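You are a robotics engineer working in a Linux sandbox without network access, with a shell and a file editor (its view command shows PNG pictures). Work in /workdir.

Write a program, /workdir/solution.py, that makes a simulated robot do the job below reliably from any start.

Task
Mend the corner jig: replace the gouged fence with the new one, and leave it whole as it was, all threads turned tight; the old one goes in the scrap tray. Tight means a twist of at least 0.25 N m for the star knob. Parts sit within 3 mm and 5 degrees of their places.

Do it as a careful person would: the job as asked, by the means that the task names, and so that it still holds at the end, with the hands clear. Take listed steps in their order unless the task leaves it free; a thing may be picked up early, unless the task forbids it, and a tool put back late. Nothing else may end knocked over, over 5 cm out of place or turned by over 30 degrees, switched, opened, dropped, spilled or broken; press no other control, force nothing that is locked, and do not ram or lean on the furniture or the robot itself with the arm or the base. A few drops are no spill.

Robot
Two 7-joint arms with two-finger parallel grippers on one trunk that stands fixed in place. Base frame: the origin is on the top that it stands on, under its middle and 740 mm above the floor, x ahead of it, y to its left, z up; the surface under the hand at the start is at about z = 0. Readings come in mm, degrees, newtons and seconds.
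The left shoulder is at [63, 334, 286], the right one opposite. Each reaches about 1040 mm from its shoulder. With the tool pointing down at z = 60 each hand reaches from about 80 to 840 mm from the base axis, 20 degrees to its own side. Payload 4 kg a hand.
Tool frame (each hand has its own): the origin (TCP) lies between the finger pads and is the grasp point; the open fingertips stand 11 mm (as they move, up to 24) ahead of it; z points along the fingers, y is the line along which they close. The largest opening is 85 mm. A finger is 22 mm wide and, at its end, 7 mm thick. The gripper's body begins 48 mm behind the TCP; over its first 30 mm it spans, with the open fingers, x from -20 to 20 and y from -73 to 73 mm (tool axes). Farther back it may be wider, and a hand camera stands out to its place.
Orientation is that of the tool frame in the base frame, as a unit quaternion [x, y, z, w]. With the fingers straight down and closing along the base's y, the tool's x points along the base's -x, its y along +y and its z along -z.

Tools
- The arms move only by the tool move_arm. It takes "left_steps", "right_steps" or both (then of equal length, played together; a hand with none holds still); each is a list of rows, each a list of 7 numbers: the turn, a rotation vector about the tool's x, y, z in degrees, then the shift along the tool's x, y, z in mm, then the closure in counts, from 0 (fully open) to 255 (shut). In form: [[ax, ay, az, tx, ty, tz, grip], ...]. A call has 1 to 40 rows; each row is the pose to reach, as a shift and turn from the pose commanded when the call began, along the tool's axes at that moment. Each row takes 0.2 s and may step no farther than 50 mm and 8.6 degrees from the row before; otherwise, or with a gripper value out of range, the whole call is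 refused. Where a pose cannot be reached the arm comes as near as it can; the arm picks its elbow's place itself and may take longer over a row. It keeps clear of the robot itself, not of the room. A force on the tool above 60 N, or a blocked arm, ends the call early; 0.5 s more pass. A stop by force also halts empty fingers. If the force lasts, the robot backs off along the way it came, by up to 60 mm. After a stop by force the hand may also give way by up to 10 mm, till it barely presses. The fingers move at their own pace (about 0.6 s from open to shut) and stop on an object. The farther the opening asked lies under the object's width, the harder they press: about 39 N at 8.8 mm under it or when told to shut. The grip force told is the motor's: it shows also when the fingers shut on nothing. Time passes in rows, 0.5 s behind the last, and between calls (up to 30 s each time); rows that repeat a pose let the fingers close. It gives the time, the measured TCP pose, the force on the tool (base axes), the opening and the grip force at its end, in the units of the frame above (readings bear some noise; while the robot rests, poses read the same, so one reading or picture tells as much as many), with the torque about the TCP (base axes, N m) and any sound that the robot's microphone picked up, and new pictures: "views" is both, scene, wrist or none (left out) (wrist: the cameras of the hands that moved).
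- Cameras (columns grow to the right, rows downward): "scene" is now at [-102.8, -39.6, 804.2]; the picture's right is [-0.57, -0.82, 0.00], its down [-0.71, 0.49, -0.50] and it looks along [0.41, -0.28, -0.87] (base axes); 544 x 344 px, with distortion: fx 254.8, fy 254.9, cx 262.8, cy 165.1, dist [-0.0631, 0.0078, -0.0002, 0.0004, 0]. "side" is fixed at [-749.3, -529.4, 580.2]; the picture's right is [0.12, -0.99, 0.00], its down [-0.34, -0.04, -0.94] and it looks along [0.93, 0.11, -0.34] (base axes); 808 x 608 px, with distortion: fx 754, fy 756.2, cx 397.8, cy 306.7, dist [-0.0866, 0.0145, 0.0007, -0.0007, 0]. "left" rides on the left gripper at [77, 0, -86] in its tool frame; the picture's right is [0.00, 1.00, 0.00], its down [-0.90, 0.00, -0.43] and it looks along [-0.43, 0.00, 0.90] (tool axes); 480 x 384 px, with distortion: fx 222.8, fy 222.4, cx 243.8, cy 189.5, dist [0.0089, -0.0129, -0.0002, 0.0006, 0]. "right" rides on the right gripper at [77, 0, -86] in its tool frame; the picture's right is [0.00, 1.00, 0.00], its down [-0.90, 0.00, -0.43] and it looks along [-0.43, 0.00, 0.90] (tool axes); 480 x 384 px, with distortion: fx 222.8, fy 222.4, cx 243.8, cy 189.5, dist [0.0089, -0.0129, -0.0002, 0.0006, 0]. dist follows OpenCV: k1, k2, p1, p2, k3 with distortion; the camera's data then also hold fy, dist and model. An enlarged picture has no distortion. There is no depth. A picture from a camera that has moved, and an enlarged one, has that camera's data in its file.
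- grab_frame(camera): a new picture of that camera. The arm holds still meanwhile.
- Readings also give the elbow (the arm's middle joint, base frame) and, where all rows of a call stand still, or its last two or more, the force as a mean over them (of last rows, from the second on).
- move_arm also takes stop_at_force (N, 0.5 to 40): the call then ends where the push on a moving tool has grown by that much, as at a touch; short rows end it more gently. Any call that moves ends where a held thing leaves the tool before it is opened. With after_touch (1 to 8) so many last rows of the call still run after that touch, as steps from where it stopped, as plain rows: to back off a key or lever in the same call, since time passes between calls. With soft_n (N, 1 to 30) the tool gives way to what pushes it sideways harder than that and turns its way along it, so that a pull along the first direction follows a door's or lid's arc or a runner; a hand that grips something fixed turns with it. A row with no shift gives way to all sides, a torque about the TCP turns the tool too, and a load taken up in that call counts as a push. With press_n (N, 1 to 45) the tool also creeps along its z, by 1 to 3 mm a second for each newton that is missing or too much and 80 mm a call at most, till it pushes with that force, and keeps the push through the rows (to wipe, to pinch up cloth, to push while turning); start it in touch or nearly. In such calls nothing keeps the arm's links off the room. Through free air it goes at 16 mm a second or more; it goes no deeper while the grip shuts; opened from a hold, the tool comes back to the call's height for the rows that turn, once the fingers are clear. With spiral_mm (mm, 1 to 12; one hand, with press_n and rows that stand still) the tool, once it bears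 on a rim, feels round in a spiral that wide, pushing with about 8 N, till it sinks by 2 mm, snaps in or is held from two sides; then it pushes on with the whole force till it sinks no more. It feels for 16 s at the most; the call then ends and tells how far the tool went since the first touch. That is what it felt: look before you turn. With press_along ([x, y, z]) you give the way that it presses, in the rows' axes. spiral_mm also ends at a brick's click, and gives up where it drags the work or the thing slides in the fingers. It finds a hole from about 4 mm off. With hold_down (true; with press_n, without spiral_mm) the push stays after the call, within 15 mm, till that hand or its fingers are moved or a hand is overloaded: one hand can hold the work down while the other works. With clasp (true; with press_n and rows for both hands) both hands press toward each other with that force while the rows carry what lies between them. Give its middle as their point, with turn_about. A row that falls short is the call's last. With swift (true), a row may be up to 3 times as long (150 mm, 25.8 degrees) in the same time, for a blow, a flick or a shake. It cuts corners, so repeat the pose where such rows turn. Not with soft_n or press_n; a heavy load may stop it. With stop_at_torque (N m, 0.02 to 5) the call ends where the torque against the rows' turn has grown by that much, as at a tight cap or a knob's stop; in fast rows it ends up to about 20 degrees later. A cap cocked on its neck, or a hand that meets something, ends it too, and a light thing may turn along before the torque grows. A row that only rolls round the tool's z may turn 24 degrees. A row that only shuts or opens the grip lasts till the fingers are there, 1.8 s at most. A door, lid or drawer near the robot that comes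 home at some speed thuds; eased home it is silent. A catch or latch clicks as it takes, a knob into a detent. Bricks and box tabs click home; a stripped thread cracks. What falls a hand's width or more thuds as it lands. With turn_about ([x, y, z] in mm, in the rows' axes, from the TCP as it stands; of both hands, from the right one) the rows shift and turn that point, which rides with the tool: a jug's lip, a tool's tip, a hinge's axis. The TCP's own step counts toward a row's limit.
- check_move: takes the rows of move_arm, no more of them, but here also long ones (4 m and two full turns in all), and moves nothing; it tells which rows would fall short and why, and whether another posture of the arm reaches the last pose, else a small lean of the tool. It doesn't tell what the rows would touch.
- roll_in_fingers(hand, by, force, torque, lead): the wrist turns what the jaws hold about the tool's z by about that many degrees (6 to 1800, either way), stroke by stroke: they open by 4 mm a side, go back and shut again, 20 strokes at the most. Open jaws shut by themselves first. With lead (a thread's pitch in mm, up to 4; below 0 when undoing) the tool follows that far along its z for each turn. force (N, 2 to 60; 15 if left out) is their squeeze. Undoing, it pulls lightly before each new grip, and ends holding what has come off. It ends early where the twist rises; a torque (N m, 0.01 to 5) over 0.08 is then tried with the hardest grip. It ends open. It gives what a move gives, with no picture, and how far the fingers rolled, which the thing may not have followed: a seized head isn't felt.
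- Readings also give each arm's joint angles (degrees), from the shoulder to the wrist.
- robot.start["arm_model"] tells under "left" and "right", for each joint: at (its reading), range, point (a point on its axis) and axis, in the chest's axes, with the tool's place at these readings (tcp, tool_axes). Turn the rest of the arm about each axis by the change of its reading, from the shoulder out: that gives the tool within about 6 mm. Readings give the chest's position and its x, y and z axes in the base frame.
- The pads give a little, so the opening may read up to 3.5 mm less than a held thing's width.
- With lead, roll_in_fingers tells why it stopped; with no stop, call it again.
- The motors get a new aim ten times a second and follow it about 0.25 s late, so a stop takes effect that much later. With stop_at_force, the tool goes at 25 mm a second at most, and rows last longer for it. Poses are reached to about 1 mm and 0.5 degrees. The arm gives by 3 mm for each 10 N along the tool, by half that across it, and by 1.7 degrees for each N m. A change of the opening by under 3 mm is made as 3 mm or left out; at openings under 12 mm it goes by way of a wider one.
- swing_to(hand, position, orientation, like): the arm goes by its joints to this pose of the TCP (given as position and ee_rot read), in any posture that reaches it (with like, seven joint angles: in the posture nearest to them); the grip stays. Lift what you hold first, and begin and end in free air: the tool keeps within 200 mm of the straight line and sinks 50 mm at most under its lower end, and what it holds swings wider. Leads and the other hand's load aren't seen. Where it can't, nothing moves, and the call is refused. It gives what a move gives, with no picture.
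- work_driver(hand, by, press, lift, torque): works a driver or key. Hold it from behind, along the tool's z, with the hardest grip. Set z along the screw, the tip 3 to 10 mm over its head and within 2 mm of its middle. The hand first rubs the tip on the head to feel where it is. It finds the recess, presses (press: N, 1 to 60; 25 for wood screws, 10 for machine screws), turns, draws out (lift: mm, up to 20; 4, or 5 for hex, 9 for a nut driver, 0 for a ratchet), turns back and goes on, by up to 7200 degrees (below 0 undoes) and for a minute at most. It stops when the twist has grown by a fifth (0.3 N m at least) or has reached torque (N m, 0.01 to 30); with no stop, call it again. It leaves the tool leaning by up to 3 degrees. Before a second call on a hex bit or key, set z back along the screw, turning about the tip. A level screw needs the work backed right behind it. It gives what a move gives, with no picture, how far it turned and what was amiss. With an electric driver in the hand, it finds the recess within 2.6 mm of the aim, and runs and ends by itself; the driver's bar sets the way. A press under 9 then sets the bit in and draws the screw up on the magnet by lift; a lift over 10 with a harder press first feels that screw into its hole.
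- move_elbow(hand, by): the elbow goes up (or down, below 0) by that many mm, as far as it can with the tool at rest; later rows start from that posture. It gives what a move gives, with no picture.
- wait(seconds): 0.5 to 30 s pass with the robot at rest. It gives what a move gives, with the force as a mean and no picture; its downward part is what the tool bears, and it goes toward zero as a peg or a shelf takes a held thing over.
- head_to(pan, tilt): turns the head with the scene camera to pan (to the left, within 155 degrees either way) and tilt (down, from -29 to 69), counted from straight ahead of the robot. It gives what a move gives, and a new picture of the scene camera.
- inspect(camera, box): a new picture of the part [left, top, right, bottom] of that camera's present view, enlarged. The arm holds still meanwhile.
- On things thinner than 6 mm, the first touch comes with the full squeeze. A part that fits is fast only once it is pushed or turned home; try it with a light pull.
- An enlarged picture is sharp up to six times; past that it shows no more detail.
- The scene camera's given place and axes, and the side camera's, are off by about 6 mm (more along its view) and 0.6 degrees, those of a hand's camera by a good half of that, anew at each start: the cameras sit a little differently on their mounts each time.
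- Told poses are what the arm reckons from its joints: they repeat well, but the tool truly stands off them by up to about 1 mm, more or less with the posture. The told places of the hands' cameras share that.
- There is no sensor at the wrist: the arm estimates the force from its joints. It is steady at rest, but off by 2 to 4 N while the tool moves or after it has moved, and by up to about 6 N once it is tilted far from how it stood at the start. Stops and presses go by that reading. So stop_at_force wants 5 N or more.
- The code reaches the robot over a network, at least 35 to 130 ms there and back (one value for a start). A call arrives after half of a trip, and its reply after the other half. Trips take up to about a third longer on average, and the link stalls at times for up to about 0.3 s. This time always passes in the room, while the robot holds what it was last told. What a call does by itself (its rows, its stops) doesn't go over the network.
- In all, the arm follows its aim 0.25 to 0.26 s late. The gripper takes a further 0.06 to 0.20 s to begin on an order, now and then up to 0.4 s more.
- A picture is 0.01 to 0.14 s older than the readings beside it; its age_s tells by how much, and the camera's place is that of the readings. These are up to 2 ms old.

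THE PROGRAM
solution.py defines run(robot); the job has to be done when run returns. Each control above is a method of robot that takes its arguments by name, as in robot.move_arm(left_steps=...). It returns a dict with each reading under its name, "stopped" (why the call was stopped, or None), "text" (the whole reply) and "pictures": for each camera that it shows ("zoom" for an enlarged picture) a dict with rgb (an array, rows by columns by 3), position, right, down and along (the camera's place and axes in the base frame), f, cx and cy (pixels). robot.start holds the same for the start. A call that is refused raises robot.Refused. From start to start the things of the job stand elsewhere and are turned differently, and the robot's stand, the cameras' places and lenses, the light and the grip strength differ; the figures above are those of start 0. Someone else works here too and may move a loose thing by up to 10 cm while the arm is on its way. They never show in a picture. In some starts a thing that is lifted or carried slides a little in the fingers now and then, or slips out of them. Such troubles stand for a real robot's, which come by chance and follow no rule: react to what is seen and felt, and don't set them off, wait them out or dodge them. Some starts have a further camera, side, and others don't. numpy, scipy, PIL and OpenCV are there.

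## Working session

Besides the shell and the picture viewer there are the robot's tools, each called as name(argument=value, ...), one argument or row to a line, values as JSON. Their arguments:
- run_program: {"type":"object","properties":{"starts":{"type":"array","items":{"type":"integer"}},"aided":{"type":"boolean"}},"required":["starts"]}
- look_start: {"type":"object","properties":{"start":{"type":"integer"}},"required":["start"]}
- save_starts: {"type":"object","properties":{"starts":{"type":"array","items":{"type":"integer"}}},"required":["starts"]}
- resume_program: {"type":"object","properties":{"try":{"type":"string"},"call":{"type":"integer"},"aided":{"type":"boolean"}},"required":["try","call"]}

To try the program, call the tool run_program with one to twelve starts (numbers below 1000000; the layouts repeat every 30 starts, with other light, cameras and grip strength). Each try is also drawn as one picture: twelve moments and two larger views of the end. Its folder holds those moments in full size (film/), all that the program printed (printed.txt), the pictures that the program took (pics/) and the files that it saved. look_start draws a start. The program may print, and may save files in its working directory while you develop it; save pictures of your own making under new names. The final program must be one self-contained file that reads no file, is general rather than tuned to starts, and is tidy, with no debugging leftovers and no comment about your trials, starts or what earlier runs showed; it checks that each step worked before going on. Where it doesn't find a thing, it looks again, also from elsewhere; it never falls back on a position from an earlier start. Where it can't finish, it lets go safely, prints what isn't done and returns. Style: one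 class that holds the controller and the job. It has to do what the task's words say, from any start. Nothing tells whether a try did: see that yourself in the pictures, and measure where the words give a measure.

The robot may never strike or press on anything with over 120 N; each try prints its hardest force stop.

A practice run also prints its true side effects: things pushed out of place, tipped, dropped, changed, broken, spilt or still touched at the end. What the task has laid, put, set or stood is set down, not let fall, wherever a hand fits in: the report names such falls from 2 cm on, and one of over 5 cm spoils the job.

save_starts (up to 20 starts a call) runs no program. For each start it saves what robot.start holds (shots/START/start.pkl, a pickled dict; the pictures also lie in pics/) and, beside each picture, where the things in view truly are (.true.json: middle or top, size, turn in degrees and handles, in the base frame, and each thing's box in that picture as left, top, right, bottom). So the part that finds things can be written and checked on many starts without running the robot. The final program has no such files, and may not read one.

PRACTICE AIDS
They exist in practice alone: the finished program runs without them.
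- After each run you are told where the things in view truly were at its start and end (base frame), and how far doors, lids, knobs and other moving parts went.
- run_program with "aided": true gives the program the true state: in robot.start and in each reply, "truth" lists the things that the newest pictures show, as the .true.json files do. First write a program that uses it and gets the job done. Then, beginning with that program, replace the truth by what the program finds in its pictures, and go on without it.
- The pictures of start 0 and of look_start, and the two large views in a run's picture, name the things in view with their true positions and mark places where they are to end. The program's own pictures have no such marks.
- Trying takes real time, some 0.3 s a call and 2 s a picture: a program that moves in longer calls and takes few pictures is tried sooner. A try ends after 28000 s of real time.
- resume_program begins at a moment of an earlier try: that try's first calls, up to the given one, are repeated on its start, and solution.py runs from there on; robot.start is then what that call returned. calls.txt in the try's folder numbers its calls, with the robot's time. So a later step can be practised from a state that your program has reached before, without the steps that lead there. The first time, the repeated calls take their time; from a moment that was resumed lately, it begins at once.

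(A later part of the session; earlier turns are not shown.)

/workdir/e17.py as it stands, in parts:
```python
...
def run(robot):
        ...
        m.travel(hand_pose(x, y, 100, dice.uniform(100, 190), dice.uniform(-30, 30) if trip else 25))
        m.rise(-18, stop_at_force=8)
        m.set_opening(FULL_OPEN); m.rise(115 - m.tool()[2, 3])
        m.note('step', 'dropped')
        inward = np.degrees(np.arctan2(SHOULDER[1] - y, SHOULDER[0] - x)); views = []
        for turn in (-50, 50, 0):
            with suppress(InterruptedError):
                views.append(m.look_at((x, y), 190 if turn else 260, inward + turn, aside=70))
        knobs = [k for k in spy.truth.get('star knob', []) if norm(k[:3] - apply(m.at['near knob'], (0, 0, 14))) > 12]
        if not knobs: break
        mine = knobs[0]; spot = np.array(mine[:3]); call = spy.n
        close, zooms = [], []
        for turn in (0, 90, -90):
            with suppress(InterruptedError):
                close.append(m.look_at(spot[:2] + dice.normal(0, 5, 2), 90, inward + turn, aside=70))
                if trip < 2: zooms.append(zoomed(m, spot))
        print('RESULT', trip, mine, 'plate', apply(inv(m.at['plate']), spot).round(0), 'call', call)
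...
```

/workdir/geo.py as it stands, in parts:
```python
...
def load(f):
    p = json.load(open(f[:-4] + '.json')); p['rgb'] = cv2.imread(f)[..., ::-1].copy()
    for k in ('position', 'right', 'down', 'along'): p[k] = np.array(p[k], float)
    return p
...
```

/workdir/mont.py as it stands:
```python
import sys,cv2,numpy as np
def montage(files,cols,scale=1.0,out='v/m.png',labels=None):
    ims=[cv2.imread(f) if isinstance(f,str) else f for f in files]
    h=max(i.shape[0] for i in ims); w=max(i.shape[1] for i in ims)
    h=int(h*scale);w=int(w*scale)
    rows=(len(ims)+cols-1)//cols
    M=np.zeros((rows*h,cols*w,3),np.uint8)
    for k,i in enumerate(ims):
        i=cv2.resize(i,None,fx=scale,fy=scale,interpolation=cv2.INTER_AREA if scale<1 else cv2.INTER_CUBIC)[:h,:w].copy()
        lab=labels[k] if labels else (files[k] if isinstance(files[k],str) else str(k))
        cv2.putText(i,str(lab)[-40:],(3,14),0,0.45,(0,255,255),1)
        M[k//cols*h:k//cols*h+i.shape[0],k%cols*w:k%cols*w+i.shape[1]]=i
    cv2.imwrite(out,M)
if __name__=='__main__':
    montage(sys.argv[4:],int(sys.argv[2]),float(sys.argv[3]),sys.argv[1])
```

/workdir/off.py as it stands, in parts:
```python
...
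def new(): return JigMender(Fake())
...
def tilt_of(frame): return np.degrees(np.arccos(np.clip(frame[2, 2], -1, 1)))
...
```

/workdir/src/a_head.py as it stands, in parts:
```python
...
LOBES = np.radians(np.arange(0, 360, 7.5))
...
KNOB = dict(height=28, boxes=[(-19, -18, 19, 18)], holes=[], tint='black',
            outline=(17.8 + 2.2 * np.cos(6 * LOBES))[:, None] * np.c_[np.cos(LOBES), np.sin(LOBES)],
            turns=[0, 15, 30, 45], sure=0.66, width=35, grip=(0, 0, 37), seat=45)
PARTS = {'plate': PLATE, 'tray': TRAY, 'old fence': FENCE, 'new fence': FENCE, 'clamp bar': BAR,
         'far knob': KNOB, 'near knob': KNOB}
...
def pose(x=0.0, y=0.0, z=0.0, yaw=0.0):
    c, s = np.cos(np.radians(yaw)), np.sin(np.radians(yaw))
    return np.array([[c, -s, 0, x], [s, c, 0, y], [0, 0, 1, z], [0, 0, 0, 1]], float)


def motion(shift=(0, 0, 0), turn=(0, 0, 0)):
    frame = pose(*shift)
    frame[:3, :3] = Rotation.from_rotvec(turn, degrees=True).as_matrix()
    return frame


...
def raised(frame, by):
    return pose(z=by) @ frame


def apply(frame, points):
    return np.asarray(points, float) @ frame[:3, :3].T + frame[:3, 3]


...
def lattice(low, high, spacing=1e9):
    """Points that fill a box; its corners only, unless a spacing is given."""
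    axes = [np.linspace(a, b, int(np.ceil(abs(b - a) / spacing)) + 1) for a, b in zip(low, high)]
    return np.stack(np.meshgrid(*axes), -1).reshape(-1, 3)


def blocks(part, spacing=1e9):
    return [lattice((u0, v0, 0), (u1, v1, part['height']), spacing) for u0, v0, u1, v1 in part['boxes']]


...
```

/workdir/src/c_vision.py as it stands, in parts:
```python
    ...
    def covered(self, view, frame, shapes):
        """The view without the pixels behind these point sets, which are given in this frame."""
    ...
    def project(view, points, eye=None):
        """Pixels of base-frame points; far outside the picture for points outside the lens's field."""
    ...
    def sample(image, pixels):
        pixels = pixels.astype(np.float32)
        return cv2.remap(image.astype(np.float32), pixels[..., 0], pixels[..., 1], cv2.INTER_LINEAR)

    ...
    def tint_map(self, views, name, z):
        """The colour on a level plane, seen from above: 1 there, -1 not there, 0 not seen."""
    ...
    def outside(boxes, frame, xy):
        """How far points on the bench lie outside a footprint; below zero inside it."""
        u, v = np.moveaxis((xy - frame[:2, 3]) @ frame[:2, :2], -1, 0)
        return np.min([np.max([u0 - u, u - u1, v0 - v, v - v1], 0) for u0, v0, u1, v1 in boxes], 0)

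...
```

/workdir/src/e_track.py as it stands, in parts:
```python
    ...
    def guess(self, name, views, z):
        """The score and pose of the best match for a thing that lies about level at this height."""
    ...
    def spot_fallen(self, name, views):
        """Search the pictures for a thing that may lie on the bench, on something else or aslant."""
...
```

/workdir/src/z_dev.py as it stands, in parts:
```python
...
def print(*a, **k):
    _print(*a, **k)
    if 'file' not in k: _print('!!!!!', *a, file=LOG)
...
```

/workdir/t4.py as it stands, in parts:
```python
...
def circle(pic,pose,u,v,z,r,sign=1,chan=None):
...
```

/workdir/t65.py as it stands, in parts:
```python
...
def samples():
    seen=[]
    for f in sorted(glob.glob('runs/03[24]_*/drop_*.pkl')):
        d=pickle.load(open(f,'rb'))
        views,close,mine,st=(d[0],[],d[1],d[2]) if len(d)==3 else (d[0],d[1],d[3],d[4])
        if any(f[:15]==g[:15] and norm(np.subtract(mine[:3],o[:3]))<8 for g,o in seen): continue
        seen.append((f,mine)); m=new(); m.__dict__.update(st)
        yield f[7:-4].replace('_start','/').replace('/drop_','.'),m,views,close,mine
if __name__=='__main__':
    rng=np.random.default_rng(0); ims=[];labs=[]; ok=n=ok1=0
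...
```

```bash
cd /workdir && (python3 t65.py 0.01 4 close 80 | cut -c1-170 | tail -32) ; (python3 t65.py 0.01 4 far 80 | tail -1); nproc
```

```text
4/10.0 (349.0, -433.0, 31.0, -86.0, 0) -> [-0.5  0.2 -0.6] tilt 1 first 0.44 0 [('0.71', 1), ('0.69', 1), ('0.16', 57), ('0.08', 61)]  
4/10.1 (449.0, -670.0, 14.0, 124.0, 180) -> [ 0.1 -0.3  0.4] tilt 178 first 0.35 180 [('0.62', 178), ('0.60', 179), ('0.18', 90), ('0.09', 91)]  
4/10.2 (381.0, -600.0, 15.0, 169.0, 59) -> [-0.6  0.7 -0.1] tilt 58 first 0.42 59 [('0.59', 58), ('0.22', 84), ('0.16', 50), ('0.15', 86)]  
4/10.3 (371.0, -394.0, 32.0, 99.0, 58) -> [-0.5  0.6  0.3] tilt 59 first 0.53 59 [('0.64', 59), ('0.26', 57), ('0.19', 94), ('0.17', 91)]  
4/12.0 (412.0, -422.0, 34.0, -37.0, 90) -> [ 0.3  0.9 -0.1] tilt 92 first 0.21 89 [('0.51', 92), ('0.20', 90), ('0.17', 49), ('0.12', 54)]  bad1
4/12.1 (373.0, -541.0, 15.0, 61.0, 58) -> [ 0.7  0.3 -1. ] tilt 55 first 0.51 59 [('0.61', 55), ('0.57', 58), ('0.28', 84), ('0.21', 47)]  
4/12.2 (354.0, -592.0, 15.0, 17.0, 58) -> [ 0.9  0.4 -0.2] tilt 58 first 0.44 59 [('0.61', 58), ('0.61', 57), ('0.25', 90), ('0.22', 89)]  
4/12.3 (407.0, -429.0, 34.0, 6.0, 90) -> [ 0.   0.1 -0.4] tilt 92 first 0.38 89 [('0.60', 92), ('0.56', 91), ('0.41', 89), ('0.24', 60)]  
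4/12.4 (315.0, -547.0, 15.0, 54.0, 59) -> [ 0.7  0.2 -0.5] tilt 59 first 0.43 59 [('0.66', 59), ('0.66', 57), ('0.23', 60), ('0.23', 58)]  
4/12.5 (415.0, -535.0, 17.0, 40.0, 90) -> [ 1.5 -1.6 -1.7] tilt 89 first 0.28 89 [('0.39', 89), ('0.34', 87), ('0.33', 89), ('0.16', 54)]  
4/14.1 (300.0, -634.0, 14.0, 85.0, 180) -> [-0.3  0.2  0.3] tilt 179 first 0.27 180 [('0.61', 179), ('0.59', 178), ('0.14', 91), ('0.13', 89)]  
4/14.2 (364.0, -546.0, 15.0, -2.0, 58) -> [ 0.4  0.6 -1.5] tilt 57 first 0.25 89 [('0.54', 57), ('0.28', 89), ('0.24', 91), ('0.20', 66)]  bad1
4/14.3 (323.0, -437.0, 31.0, -125.0, 180) -> [-25.1  20.9   1. ] tilt 62 first 0.25 59 [('0.30', 62), ('0.26', 61), ('0.21', 95), ('0.19', 56)] BAD bad1
4/14.4 (355.0, -538.0, 14.0, -102.0, 180) -> [0.2 0.1 0.4] tilt 177 first 0.33 180 [('0.52', 177), ('0.23', 49), ('0.18', 52), ('0.18', 89)]  
4/14.5 (384.0, -552.0, 14.0, -3.0, 180) -> [-0.5  0.2  0.2] tilt 178 first 0.38 180 [('0.57', 178), ('0.56', 179), ('0.23', 88), ('0.18', 88)]  
4/19.0 (448.0, -538.0, 34.0, -87.0, 90) -> [-0.5 -0.4  0.5] tilt 90 first 0.42 89 [('0.59', 90), ('0.45', 89), ('0.41', 84), ('0.15', 55)]  
4/23.0 (327.0, -374.0, 31.0, -87.0, 0) -> [ 0.5 -0.2 -1.3] tilt 5 first 0.25 0 [('0.55', 5), ('0.22', 58), ('0.15', 53), ('0.13', 61)]  
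4/27.0 (353.0, -381.0, 31.0, -121.0, 0) -> [ 0.7  0.5 -0.3] tilt 2 first 0.55 0 [('0.69', 2), ('0.19', 64), ('0.17', 88), ('0.15', 89)]  
4/27.1 (478.0, -782.0, 14.0, 178.0, 180) -> [ 0.1  0.1 -0.6] tilt 178 first 0.37 180 [('0.57', 178), ('0.56', 178), ('0.20', 90), ('0.16', 92)]  
4/27.2 (372.0, -582.0, 14.0, 73.0, 0) -> [0.5 0.6 0.1] tilt 2 first 0.49 0 [('0.68', 2), ('0.66', 4), ('0.16', 61), ('0.13', 2)]  
4/27.3 (358.0, -450.0, 31.0, 70.0, 0) -> [ 0.3 -0.  -0.7] tilt 1 first 0.61 0 [('0.71', 1), ('0.22', 4), ('0.19', 59), ('0.15', 89)]  
4/27.4 (410.0, -644.0, 17.0, 99.0, 90) -> [ 0.7  0.1 -0.4] tilt 84 first 0.48 89 [('0.50', 84), ('0.48', 85), ('0.47', 91), ('0.43', 90)]  
4/27.5 (280.0, -563.0, 14.0, 22.0, 180) -> [ 0.3 -0.2 -0.5] tilt 178 first 0.40 180 [('0.61', 178), ('0.58', 177), ('0.14', 93), ('0.12', 60)]  
4/27.6 (454.0, -493.0, 17.0, 53.0, 90) -> [-1.5  0.3 -0.5] tilt 82 first 0.22 59 [('0.34', 82), ('0.28', 94), ('0.26', 59), ('0.24', 90)]  bad1
4/5.0 (434.0, -479.0, 34.0, -78.0, 90) -> [-1.6 -0.   1.2] tilt 90 first 0.44 89 [('0.56', 90), ('0.47', 89), ('0.17', 87), ('0.12', 57)]  
4/5.1 (412.0, -626.0, 17.0, -146.0, 90) -> [-0.4  0.3  0.5] tilt 90 first 0.28 89 [('0.48', 90), ('0.47', 90), ('0.37', 92), ('0.36', 91)]  
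4/5.2 (427.0, -595.0, 17.0, -74.0, 90) -> [-0.3  0.4  0.6] tilt 89 first 0.23 89 [('0.49', 89), ('0.42', 88), ('0.42', 87), ('0.31', 62)]  
4/7.0 (432.0, -531.0, 34.0, -111.0, 90) -> [ 0.6 -0.5  0.2] tilt 89 first 0.51 89 [('0.55', 89), ('0.46', 88), ('0.21', 90), ('0.16', 86)]  
4/7.3 (433.0, -540.0, 34.0, -122.0, 90) -> [-0.4 -0.6  0.9] tilt 89 first 0.32 89 [('0.52', 89), ('0.20', 88), ('0.18', 5), ('0.15', 60)]  
28 25 29
39 39 43
2
```

```bash
cd /workdir && cat > t66.py <<'EOF'
from off import *
RING = np.c_[np.cos(LOBES), np.sin(LOBES), 0 * LOBES][::4]
def knob_blocks():
    def drum(radius, low, high, u=0):
        return np.r_[radius * RING + (u, 0, low), radius * RING + (u, 0, high)]
    spoke = np.r_[drum(4, 14, 27.5, 15.7), drum(4, 14, 27.5, -15.7), drum(9, 14, 27.5)]
    return [apply(pose(yaw=turn), spoke) for turn in (0, 60, 120)] + [drum(15.8, 14, 27.5), drum(9, 0, 14)]
BL=knob_blocks()
def rests():
    turns = [pose(yaw=yaw) @ motion(turn=(tilt, 0, 0)) @ pose(z=-18) for tilt in (0, 59, 90, 180) for yaw in range(0, 360 if tilt % 180 else 60, 10)]
    return [raised(turn, -apply(turn, np.concatenate(BL))[:, 2].min()) for turn in turns]
RESTS=rests()
def ground(self, xy):
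    return np.max([(self.outside(PARTS[name]['boxes'], frame, xy) < 0) * (4 if name == 'tray' else frame[2, 3] + PARTS[name]['height'])
                   for name, frame in self.at.items() if PARTS[name] is not KNOB], 0)
def match_knob(self, views, spot, reach):
    places = lattice((*spot - reach, 0), (*spot + reach, 0), reach/24)
    places[:, 2] = ground(self, places[:, :2])
    centre = places[len(places) // 2]
    scores = np.zeros((len(RESTS), len(places)))
    for view in views:
        corner = self.project(view, centre + (0, 0, 16)) - 80
        window = np.stack(np.meshgrid(*[np.arange(320) / 2] * 2), -1) + corner
        light = np.log(self.sample(view['rgb'].max(2), window) + 4)
        down, right = np.gradient(cv2.GaussianBlur(light, (0, 0), 1.2) - cv2.GaussianBlur(light, (0, 0), 4))
        weight = self.sample(view['clear'], window) / np.sqrt(down ** 2 + right ** 2 + 1e-4)
        outflow = np.gradient(right * weight, axis=1) + np.gradient(down * weight, axis=0)
        pixels = 2 * (self.project(view, places[None] + (0, 0, 16)) - corner)
        for score, rest in zip(scores, RESTS):
            frame, shape = pose(*centre) @ rest, np.zeros((320, 320), np.uint8)
            brass = [8.3 * RING] * int(apply(inv(frame), view['eye'][:3, 3])[2] < 0)
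            for points, dark in zip(BL + brass, (1, 1, 1, 1, 1, 0)):
                hull = cv2.convexHull(np.int32(32 * (self.project(view, apply(frame, points)) - corner)))
                cv2.fillConvexPoly(shape, hull, dark, shift=4)
            length = cv2.morphologyEx(shape, cv2.MORPH_GRADIENT, np.ones((2, 2))).sum() * 0.85 + 1
            score += self.sample(cv2.filter2D(outflow, -1, shape / length, borderType=cv2.BORDER_CONSTANT), pixels)[0]
    rest, place = np.unravel_index(scores.argmax(), scores.shape)
    return scores.max() / len(views), pose(*places[place]) @ RESTS[rest]
def samples():
    seen=[]
    for f in sorted(glob.glob('runs/03[24]_*/drop_*.pkl')):
        d=pickle.load(open(f,'rb'))
        views,close,mine,st=(d[0],[],d[1],d[2]) if len(d)==3 else (d[0],d[1],d[3],d[4])
        if any(f[:15]==g[:15] and norm(np.subtract(mine[:3],o[:3]))<8 for g,o in seen): continue
        seen.append((f,mine)); m=new(); m.__dict__.update(st)
        yield f[7:-4].replace('_start','/').replace('/drop_','.'),m,views,close,mine
if __name__=='__main__':
    rng=np.random.default_rng(0); n=ok=0
    for f,m,views,close,mine in samples():
        if sys.argv[1]=='close': views=close
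        if len(views)<2: continue
        views=[m.covered(v,m.at['near knob'],blocks(KNOB)) for v in views]
        t0=time.time(); spot=np.array(mine[:2])+rng.normal(0,6,2); out=[]
        for reach in (24,12,6):
            s,T=match_knob(m,views,spot,reach); spot=apply(T,(0,0,18))[:2]; out.append('%.2f/%d'%(s,round(tilt_of(T))))
        good=abs(tilt_of(T)-mine[4])<15 and norm(apply(T,(0,0,14))-mine[:3])<6
        n+=1; ok+=good
        print(f,int(mine[4]),(apply(T,(0,0,14))-mine[:3]).round(0),*out,'' if good else 'BAD',flush=True)
    print(ok,n,time.time()-t0)
EOF
python3 t66.py close > v/o1.txt & python3 t66.py far > v/o2.txt; wait; cat v/o1.txt; awk '/BAD/ || NR>43' v/o2.txt; awk '{print $(NF)}' v/o2.txt | tr '\n' ' '
```

```text
4/10.0 0 [-0.  0.  0.] 0.42/0 0.45/0 0.45/0 
4/10.1 180 [-0. -0. -0.] 0.46/180 0.45/180 0.45/180 
4/10.2 59 [-1.  1.  0.] 0.53/59 0.55/59 0.55/59 
4/10.3 58 [-0.  1.  0.] 0.28/59 0.53/59 0.55/59 
4/12.0 90 [-0.  0.  1.] 0.23/90 0.30/90 0.32/90 
4/12.1 58 [ 1. -0.  0.] 0.50/59 0.53/59 0.53/59 
4/12.2 58 [1. 0. 0.] 0.43/59 0.43/59 0.45/59 
4/12.3 90 [0. 1. 1.] 0.36/90 0.38/90 0.38/90 
4/12.4 59 [1. 0. 0.] 0.48/59 0.52/59 0.53/59 
4/12.5 90 [-1.  1.  1.] 0.26/90 0.33/90 0.33/90 
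4/14.1 180 [-0.  0. -0.] 0.35/180 0.43/180 0.44/180 
4/14.2 58 [1. 1. 0.] 0.25/59 0.29/59 0.31/59 
4/14.3 180 [ 0. -0. -0.] 0.42/180 0.44/180 0.44/180 
4/14.4 180 [ 0.  0. -0.] 0.35/180 0.42/180 0.44/180 
4/14.5 180 [-0.  0. -0.] 0.39/180 0.44/180 0.45/180 
4/19.0 90 [-1. -0.  1.] 0.39/90 0.43/90 0.45/90 
4/23.0 0 [0. 0. 0.] 0.37/0 0.39/0 0.39/0 
4/27.0 0 [0. 0. 0.] 0.62/0 0.63/0 0.64/0 
4/27.1 180 [-0. -0. -0.] 0.46/180 0.47/180 0.48/180 
4/27.2 0 [0. 0. 0.] 0.42/0 0.56/0 0.58/0 
4/27.3 0 [0. 0. 0.] 0.50/0 0.69/0 0.69/0 
4/27.4 90 [-0. -0.  1.] 0.36/90 0.40/90 0.40/90 
4/27.5 180 [ 0. -0. -0.] 0.52/180 0.53/180 0.55/180 
4/27.6 90 [-10.  40.  18.] 0.17/90 0.21/90 0.19/90 BAD
4/5.0 90 [-2.  0.  1.] 0.39/90 0.47/90 0.47/90 
4/5.1 90 [-0.  0.  1.] 0.27/90 0.33/90 0.33/90 
4/5.2 90 [-0.  0.  1.] 0.25/90 0.29/90 0.29/90 
4/7.0 90 [ 1. -0.  1.] 0.45/90 0.54/90 0.56/90 
4/7.3 90 [ 0. -1.  1.] 0.42/90 0.52/90 0.53/90 
28 29 7.650301933288574
2/0.f0 116 [15. -9. -8.] 0.30/90 0.31/90 0.31/90 BAD
2/2.f0 79 [-15.  -5.  -2.] 0.32/59 0.33/59 0.34/59 BAD
4/27.6 90 [ -5. -10.   1.] 0.38/90 0.40/90 0.40/90 BAD
4/5.1 90 [-7. 11.  1.] 0.51/90 0.53/90 0.54/90 BAD
39 43 8.289314031600952
BAD 0.75/0 0.76/0 0.58/180 0.46/90 BAD 0.60/90 0.50/0 0.41/0 0.36/90 0.59/0 0.81/180 0.72/180 0.60/180 0.79/0 0.69/180 0.67/59 0.68/59 0.54/90 0.66/59 0.61/59 0.56/90 0.76/59 0.43/90 0.71/180 0.55/59 0.75/180 0.74/180 0.59/180 0.56/90 0.54/0 0.84/0 0.44/180 0.60/0 0.84/0 0.67/90 0.78/180 BAD 0.64/90 BAD 0.49/90 0.57/90 0.53/90 8.289314031600952 
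```

```bash
cd /workdir && sed -i 's/cv2.filter2D(outflow, -1, shape \/ length,/cv2.filter2D(np.float32(outflow), -1, np.float32(shape \/ length),/' t66.py && cat > t67.py <<'EOF'
from t66 import *
part=int(sys.argv[1])
for k,(f,m,views,close,mine) in enumerate(samples()):
    if k%2!=part or len(views)<2: continue
    views=[m.covered(v,m.at['near knob'],blocks(KNOB)) for v in views]
    m.at['far knob']=pose(*mine[:2],60)
    t0=time.time()
    gs=[m.guess('far knob',views,z) for z in (0,4,17,35,45,52)]
    found=m.spot_fallen('far knob',views); T=m.at['far knob']
    g=ground(m,T[None,:2,3])[0]
    print(f,int(mine[4]),apply(inv(m.at['plate']),mine[:3]).round(0),' '.join('%.2f:%d'%(s,norm(T[:2,3]-mine[:2])) for s,T in gs),'|',*( ['up dz %.0f tilt %.0f off %.0f'%(T[2,3]-g,tilt_of(T),norm(apply(T,(0,0,14))-mine[:3]))] if found else []),flush=True)
EOF
python3 t67.py 0 > v/o1.txt & python3 t67.py 1 > v/o2.txt; wait; cat v/o1.txt v/o2.txt | sort -k2,2n
```

```text
2/0.n0 0 [ 78. -40.  31.] 0.81:2 0.82:2 0.78:5 0.63:12 0.53:16 0.52:269 | up dz -0 tilt 0 off 1
2/0.n1 0 [ 57. -34.  31.] 0.76:2 0.75:2 0.73:3 0.58:332 0.57:320 0.57:311 | up dz -0 tilt 0 off 1
2/3.n0 0 [-13. -29.  31.] 0.75:1 0.74:1 0.74:6 0.70:370 0.68:358 0.67:348 | up dz -0 tilt 0 off 2
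2/3.n1 0 [ 23. -33.  31.] 0.75:181 0.71:179 0.59:174 0.58:336 0.57:324 0.58:315 | up dz 59 tilt 22 off 313
2/5.f0 0 [ 228. -125.   14.] 0.62:3 0.62:4 0.61:6 0.59:9 0.57:12 0.55:13 | up dz -0 tilt 0 off 0
4/10.0 0 [ 23. -40.  31.] 0.79:3 0.80:1 0.77:2 0.69:359 0.68:346 0.68:336 | up dz -0 tilt 0 off 0
4/23.0 0 [-34. -14.  31.] 0.72:3 0.71:3 0.65:3 0.53:9 0.51:333 0.51:323 | up dz -0 tilt 0 off 1
4/27.0 0 [-11.  -1.  31.] 0.67:2 0.69:1 0.65:4 0.59:359 0.58:345 0.58:335 | up dz -0 tilt 0 off 1
4/27.2 0 [ 144. -130.   14.] 0.65:6 0.65:7 0.60:12 0.49:18 0.45:203 0.42:196 | up dz -0 tilt 0 off 2
4/27.3 0 [ 41. -47.  31.] 0.79:2 0.79:2 0.76:5 0.69:352 0.67:339 0.65:329 | up dz -0 tilt 0 off 1
4/10.3 58 [11.  3. 32.] 0.77:5 0.78:3 0.71:3 0.57:357 0.57:343 0.57:334 | up dz 4 tilt 51 off 3
4/12.1 58 [ 116. -100.   15.] 0.65:9 0.65:10 0.62:14 0.54:24 0.50:29 0.47:31 | up dz -0 tilt 0 off 7
4/12.2 58 [ 139. -150.   15.] 0.77:6 0.75:6 0.67:9 0.54:15 0.46:18 0.40:197 | up dz 2 tilt 38 off 225
4/14.2 58 [ 114. -109.   15.] 0.79:5 0.77:8 0.70:11 0.57:17 0.49:20 0.43:20 | up dz -10 tilt 29 off 13
4/10.2 59 [ 164. -135.   15.] 0.74:6 0.72:6 0.64:9 0.53:12 0.47:13 0.42:15 |
4/12.4 59 [  79. -145.   15.] 0.83:9 0.81:12 0.73:16 0.58:22 0.51:28 0.46:31 | up dz -0 tilt 0 off 7
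2/2.f0 79 [144. -44.  17.] 0.51:11 0.50:8 0.60:188 0.51:168 0.48:157 0.47:151 | up dz -6 tilt 38 off 195
2/13.f0 90 [ 242. -105.   17.] 0.57:7 0.57:7 0.56:7 0.51:11 0.45:12 0.43:250 |
2/3.f0 90 [ 189. -129.   17.] 0.72:4 0.72:6 0.70:13 0.66:20 0.62:22 0.58:26 | up dz 7 tilt 70 off 13
2/3.n2 90 [-31.   5.  34.] 0.75:247 0.71:244 0.67:10 0.60:16 0.60:375 0.61:366 | up dz 43 tilt 23 off 383
4/12.0 90 [60. 11. 34.] 0.67:8 0.66:8 0.66:8 0.60:384 0.62:370 0.62:359 | up dz 45 tilt 20 off 377
4/12.3 90 [61.  3. 34.] 0.60:1 0.59:1 0.59:403 0.61:380 0.62:365 0.63:354 | up dz 62 tilt 25 off 351
4/12.5 90 [142. -66.  17.] 0.57:350 0.56:346 0.53:193 0.50:15 0.50:18 0.49:21 | up dz -13 tilt 30 off 374
4/19.0 90 [ 67. -45.  34.] 0.70:2 0.70:2 0.63:5 0.51:5 0.42:7 0.39:100 |
4/27.4 90 [ 215. -147.   17.] 0.71:10 0.70:10 0.65:10 0.53:13 0.46:16 0.43:19 |
4/27.6 90 [140.  -9.  17.] 0.63:3 0.63:3 0.60:7 0.61:365 0.62:350 0.63:339 | up dz 39 tilt 20 off 369
4/5.0 90 [ 67. -12.  34.] 0.67:1 0.66:1 0.59:4 0.48:110 0.45:104 0.41:100 | up dz 10 tilt 45 off 112
4/5.1 90 [ 155. -132.   17.] 0.80:2 0.78:5 0.73:9 0.58:20 0.50:24 0.47:188 | up dz -4 tilt 25 off 232
4/5.2 90 [144. -99.  17.] 0.63:2 0.64:5 0.63:8 0.59:11 0.54:14 0.51:17 |
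4/7.0 90 [ 51. -51.  34.] 0.82:6 0.84:3 0.78:1 0.63:7 0.52:11 0.46:13 | up dz 5 tilt 33 off 2
4/7.3 90 [ 58. -57.  34.] 0.77:7 0.77:4 0.72:2 0.56:5 0.47:8 0.41:8 |
2/0.f0 116 [134.  14.  26.] 0.69:407 0.69:436 0.69:417 0.69:392 0.68:379 0.68:369 | up dz 8 tilt 19 off 398
2/0.n2 180 [65.  8. 31.] 0.65:337 0.62:328 0.53:438 0.50:417 0.50:402 0.48:392 | up dz 17 tilt 0 off 453
2/5.n1 180 [58.  7. 31.] 0.75:96 0.75:96 0.70:84 0.62:370 0.61:357 0.61:346 | up dz 40 tilt 19 off 370
2/8.f0 180 [  91. -186.   14.] 0.71:18 0.68:18 0.57:28 0.46:178 0.43:170 0.39:168 | up dz -17 tilt 10 off 17
2/8.n0 180 [ 110. -156.   14.] 0.68:23 0.65:21 0.58:20 0.49:26 0.45:34 0.41:38 | up dz -14 tilt 2 off 38
4/10.1 180 [ 262. -137.   14.] 0.59:7 0.58:7 0.60:317 0.52:297 0.48:285 0.45:278 | up dz -12 tilt 8 off 12
4/14.1 180 [ 131. -217.   14.] 0.48:6 0.46:233 0.50:218 0.42:201 0.35:190 0.33:234 | up dz -12 tilt 2 off 12
4/14.3 180 [  8. -61.  31.] 0.58:1 0.56:362 0.57:346 0.59:322 0.61:310 0.62:302 | up dz -17 tilt 0 off 17
4/14.4 180 [ 102. -110.   14.] 0.56:8 0.55:8 0.51:11 0.43:156 0.39:148 0.39:142 | up dz 1 tilt 40 off 174
4/14.5 180 [132. -99.  14.] 0.51:229 0.50:223 0.50:191 0.43:177 0.41:167 0.40:162 | up dz -6 tilt 35 off 202
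4/27.1 180 [ 361. -197.   14.] 0.68:13 0.66:16 0.60:25 0.45:37 0.44:405 0.43:400 | up dz -13 tilt 4 off 13
4/27.5 180 [  66. -182.   14.] 0.60:11 0.57:14 0.47:185 0.45:186 0.42:179 0.41:176 | up dz -13 tilt 1 off 13
```

```bash
cd /workdir && cat > t68.py <<'EOF'
from t66 import *
ims=[];labs=[]
for k,(f,m,views,close,mine) in enumerate(samples()):
    if f not in ('4/12.5','4/14.5','2/0.f0','4/14.1','2/2.f0','4/12.0'): continue
    views=[m.covered(v,m.at['near knob'],blocks(KNOB)) for v in views]
    m.at['far knob']=pose(*mine[:2],60)
    ev=m.tint_map(views,'black',26)
    im=cv2.cvtColor(np.uint8((ev+1)*127),cv2.COLOR_GRAY2BGR)
    px=lambda p:(int((p[0]+60)/3),int((p[1]+880)/3))
    cv2.circle(im,px(mine),10,(0,255,0),1)
    for z in (0,17,35,52):
        s,T=m.guess('far knob',views,z); cv2.circle(im,px(T[:2,3]),12,(0,0,255),1)
    ims.append(im[::-1][130:].copy());labs.append(f)
    if f=='4/12.5': ims2=[np.uint8(v['rgb'][...,::-1]) for v in views]
montage(ims,3,1.3,'v/m1.png',labs); montage(ims2,3,0.85,'v/m2.png',['a','b','c'])
a=cv2.imread('v/m1.png');b=cv2.imread('v/m2.png');w=max(a.shape[1],b.shape[1])
cv2.imwrite('v/m1.png',np.vstack([np.pad(x,((0,0),(0,w-x.shape[1]),(0,0))) for x in (a,b)]))
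EOF
python3 t68.py
```

```text
(no output)
```

View /workdir/v/m1.png

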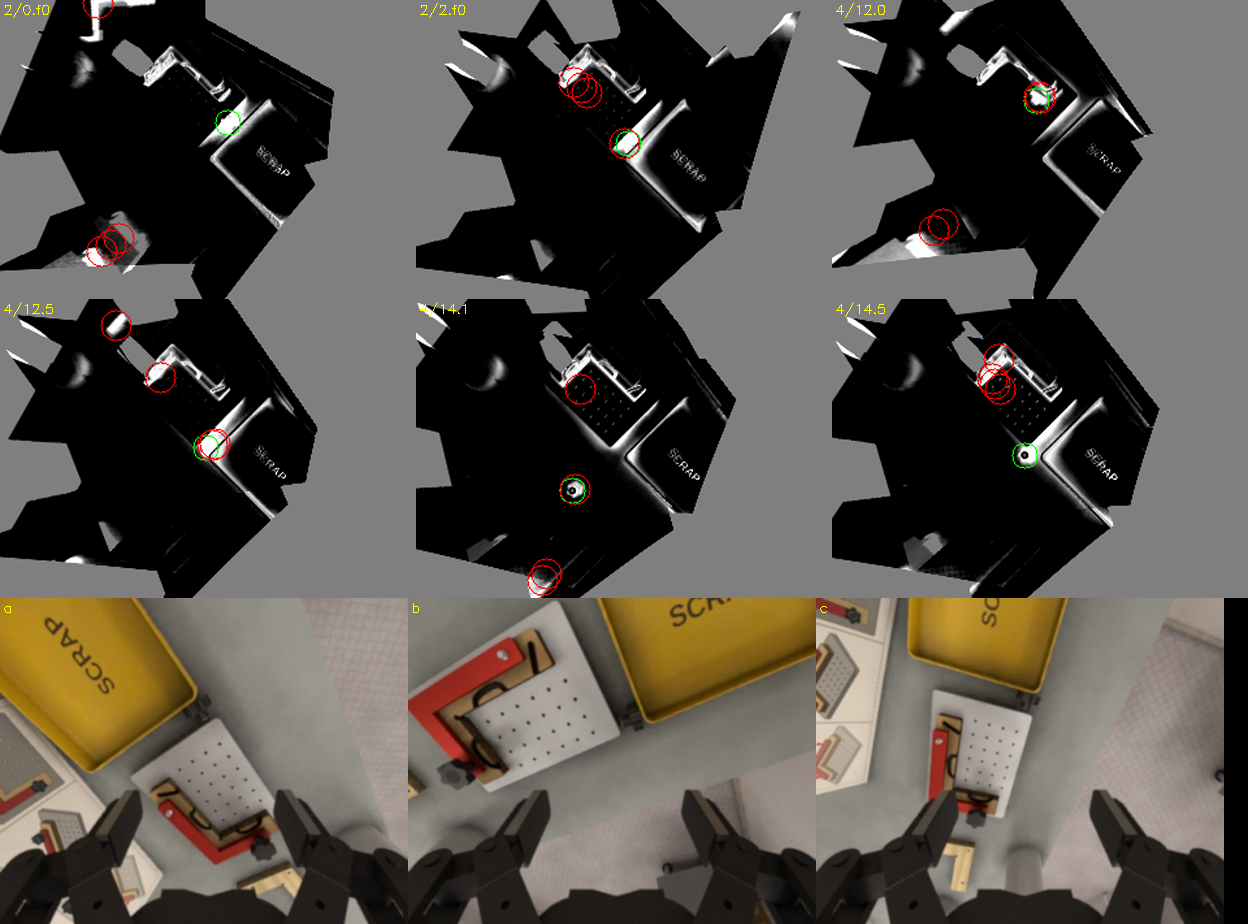

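```bash
cd /workdir && python3 - <<'EOF'
s=open('t66.py').read()
s=s.replace("np.float32(shape / length)","np.float32(shape / length)[70:250, 70:250]")
open('t66.py','w').write(s)
EOF
cat > t69.py <<'EOF'
from t66 import *
part=int(sys.argv[1])
def dark_spots(self, views):
    evidence = self.tint_map(views, 'black', 22)
    blobs = ndimage.gaussian_filter(evidence, 3) - 0.5 * ndimage.gaussian_filter(evidence, 9)
    peaks = blobs == ndimage.maximum_filter(blobs, 13)
    order=np.argsort(-blobs[peaks])
    return self.map_xy[peaks][order], blobs[peaks][order]
for k,(f,m,views,close,mine) in enumerate(samples()):
    if k%2!=part or len(views)<2: continue
    other='far knob' if '.n' in f else 'near knob'
    views=[m.covered(v,m.at[other],blocks(KNOB)) for v in views]
    close=[m.covered(v,m.at[other],blocks(KNOB)) for v in close]
    t0=time.time()
    xy,sc=dark_spots(m,views)
    d=norm(xy-mine[:2],axis=1); rank=np.argmax(d<26)
    res=[match_knob(m,views,p,24) for p in xy[:7]]
    off=[norm(apply(T,(0,0,14))[:2]-mine[:2]) for s,T in res]
    true=max([s for (s,T),o in zip(res,off) if o<24],default=0); false=max([s for (s,T),o in zip(res,off) if o>=24],default=0)
    out=''
    if len(close)>1:
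        s,T=max(res,key=lambda r:r[0])
        for vs in (close,close+views):
            s2,T2=match_knob(m,vs,apply(T,(0,0,18))[:2],18)
            good=abs(tilt_of(T2)-mine[4])<15 and norm(apply(T2,(0,0,14))-mine[:3])<6
            out+=' %.2f%s'%(s2,'' if good else ' BAD')
    print(f,int(mine[4]),'rank',rank,'blob %.2f d %.0f'%(sc[rank],d[rank]),'true %.2f false %.2f'%(true,false),'<<<' if false>true else '',out,'%.0fs'%(time.time()-t0),flush=True)
EOF
python3 t69.py 0 > v/o1.txt & python3 t69.py 1 > v/o2.txt; wait; cat v/o1.txt v/o2.txt | sort -k2,2n
```

```text
2/0.n0 0 rank 0 blob 0.93 d 3 true 0.82 false 0.30   14s
2/0.n1 0 rank 0 blob 0.95 d 2 true 0.77 false 0.30   13s
2/3.n0 0 rank 1 blob 0.89 d 4 true 0.72 false 0.30   14s
2/3.n1 0 rank 0 blob 0.89 d 1 true 0.71 false 0.31   13s
2/5.f0 0 rank 0 blob 0.91 d 3 true 0.57 false 0.36   13s
4/10.0 0 rank 0 blob 0.98 d 5 true 0.74 false 0.31   0.39 0.56 19s
4/23.0 0 rank 0 blob 0.84 d 6 true 0.52 false 0.28   0.39 0.46 18s
4/27.0 0 rank 1 blob 0.81 d 3 true 0.82 false 0.27   0.62 0.72 18s
4/27.2 0 rank 1 blob 0.77 d 4 true 0.59 false 0.29   0.55 0.53 19s
4/27.3 0 rank 0 blob 0.96 d 2 true 0.82 false 0.26   0.66 0.73 19s
4/10.3 58 rank 0 blob 0.95 d 4 true 0.62 false 0.30   0.52 0.58 19s
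4/12.1 58 rank 0 blob 0.94 d 6 true 0.64 false 0.28   0.52 0.59 19s
4/12.2 58 rank 0 blob 0.99 d 6 true 0.56 false 0.31   0.43 0.52 19s
4/14.2 58 rank 0 blob 1.01 d 5 true 0.47 false 0.31   0.28 0.37 19s
4/10.2 59 rank 0 blob 0.97 d 6 true 0.62 false 0.30   0.55 0.61 19s
4/12.4 59 rank 0 blob 1.02 d 9 true 0.70 false 0.30   0.51 0.61 19s
2/2.f0 79 rank 0 blob 0.85 d 8 true 0.34 false 0.29   13s
2/13.f0 90 rank 0 blob 0.92 d 7 true 0.43 false 0.33   13s
2/3.f0 90 rank 0 blob 0.97 d 6 true 0.49 false 0.34   13s
2/3.n2 90 rank 0 blob 0.90 d 4 true 0.50 false 0.24   13s
4/12.0 90 rank 1 blob 0.83 d 4 true 0.52 false 0.28   0.32 0.40 19s
4/12.3 90 rank 1 blob 0.83 d 1 true 0.55 false 0.27   0.38 0.47 19s
4/12.5 90 rank 0 blob 0.88 d 6 true 0.38 false 0.31   0.33 0.36 19s
4/19.0 90 rank 0 blob 0.92 d 2 true 0.55 false 0.24   0.42 0.47 18s
4/27.4 90 rank 0 blob 0.96 d 7 true 0.64 false 0.30   0.40 0.51 18s
4/27.6 90 rank 0 blob 0.96 d 4 true 0.38 false 0.27   0.21 BAD 0.22 BAD 19s
4/5.0 90 rank 0 blob 0.88 d 1 true 0.65 false 0.26   0.47 0.53 19s
4/5.1 90 rank 0 blob 0.98 d 2 true 0.49 false 0.35   0.31 0.42 BAD 19s
4/5.2 90 rank 0 blob 0.92 d 4 true 0.43 false 0.31   0.26 0.37 19s
4/7.0 90 rank 0 blob 1.03 d 6 true 0.58 false 0.26   0.55 0.56 19s
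4/7.3 90 rank 0 blob 0.97 d 7 true 0.53 false 0.27   0.49 0.50 19s
2/0.f0 116 rank 1 blob 0.86 d 9 true 0.29 false 0.17   13s
2/0.n2 180 rank 3 blob 0.66 d 8 true 0.62 false 0.29   13s
2/5.n1 180 rank 5 blob 0.42 d 7 true 0.77 false 0.31   14s
2/8.f0 180 rank 0 blob 0.93 d 16 true 0.71 false 0.34   13s
2/8.n0 180 rank 0 blob 0.88 d 18 true 0.45 false 0.35   14s
4/10.1 180 rank 0 blob 0.82 d 18 true 0.64 false 0.32   0.43 0.56 19s
4/14.1 180 rank 2 blob 0.57 d 12 true 0.66 false 0.33   0.44 0.57 19s
4/14.3 180 rank 2 blob 0.66 d 4 true 0.73 false 0.28   0.37 0.56 18s
4/14.4 180 rank 0 blob 0.79 d 17 true 0.72 false 0.28   0.44 0.59 18s
4/14.5 180 rank 0 blob 0.79 d 20 true 0.57 false 0.33   0.43 0.51 18s
4/27.1 180 rank 0 blob 0.89 d 14 true 0.44 false 0.29   0.48 0.44 19s
4/27.5 180 rank 0 blob 0.76 d 14 true 0.78 false 0.28   0.55 0.66 19s
```

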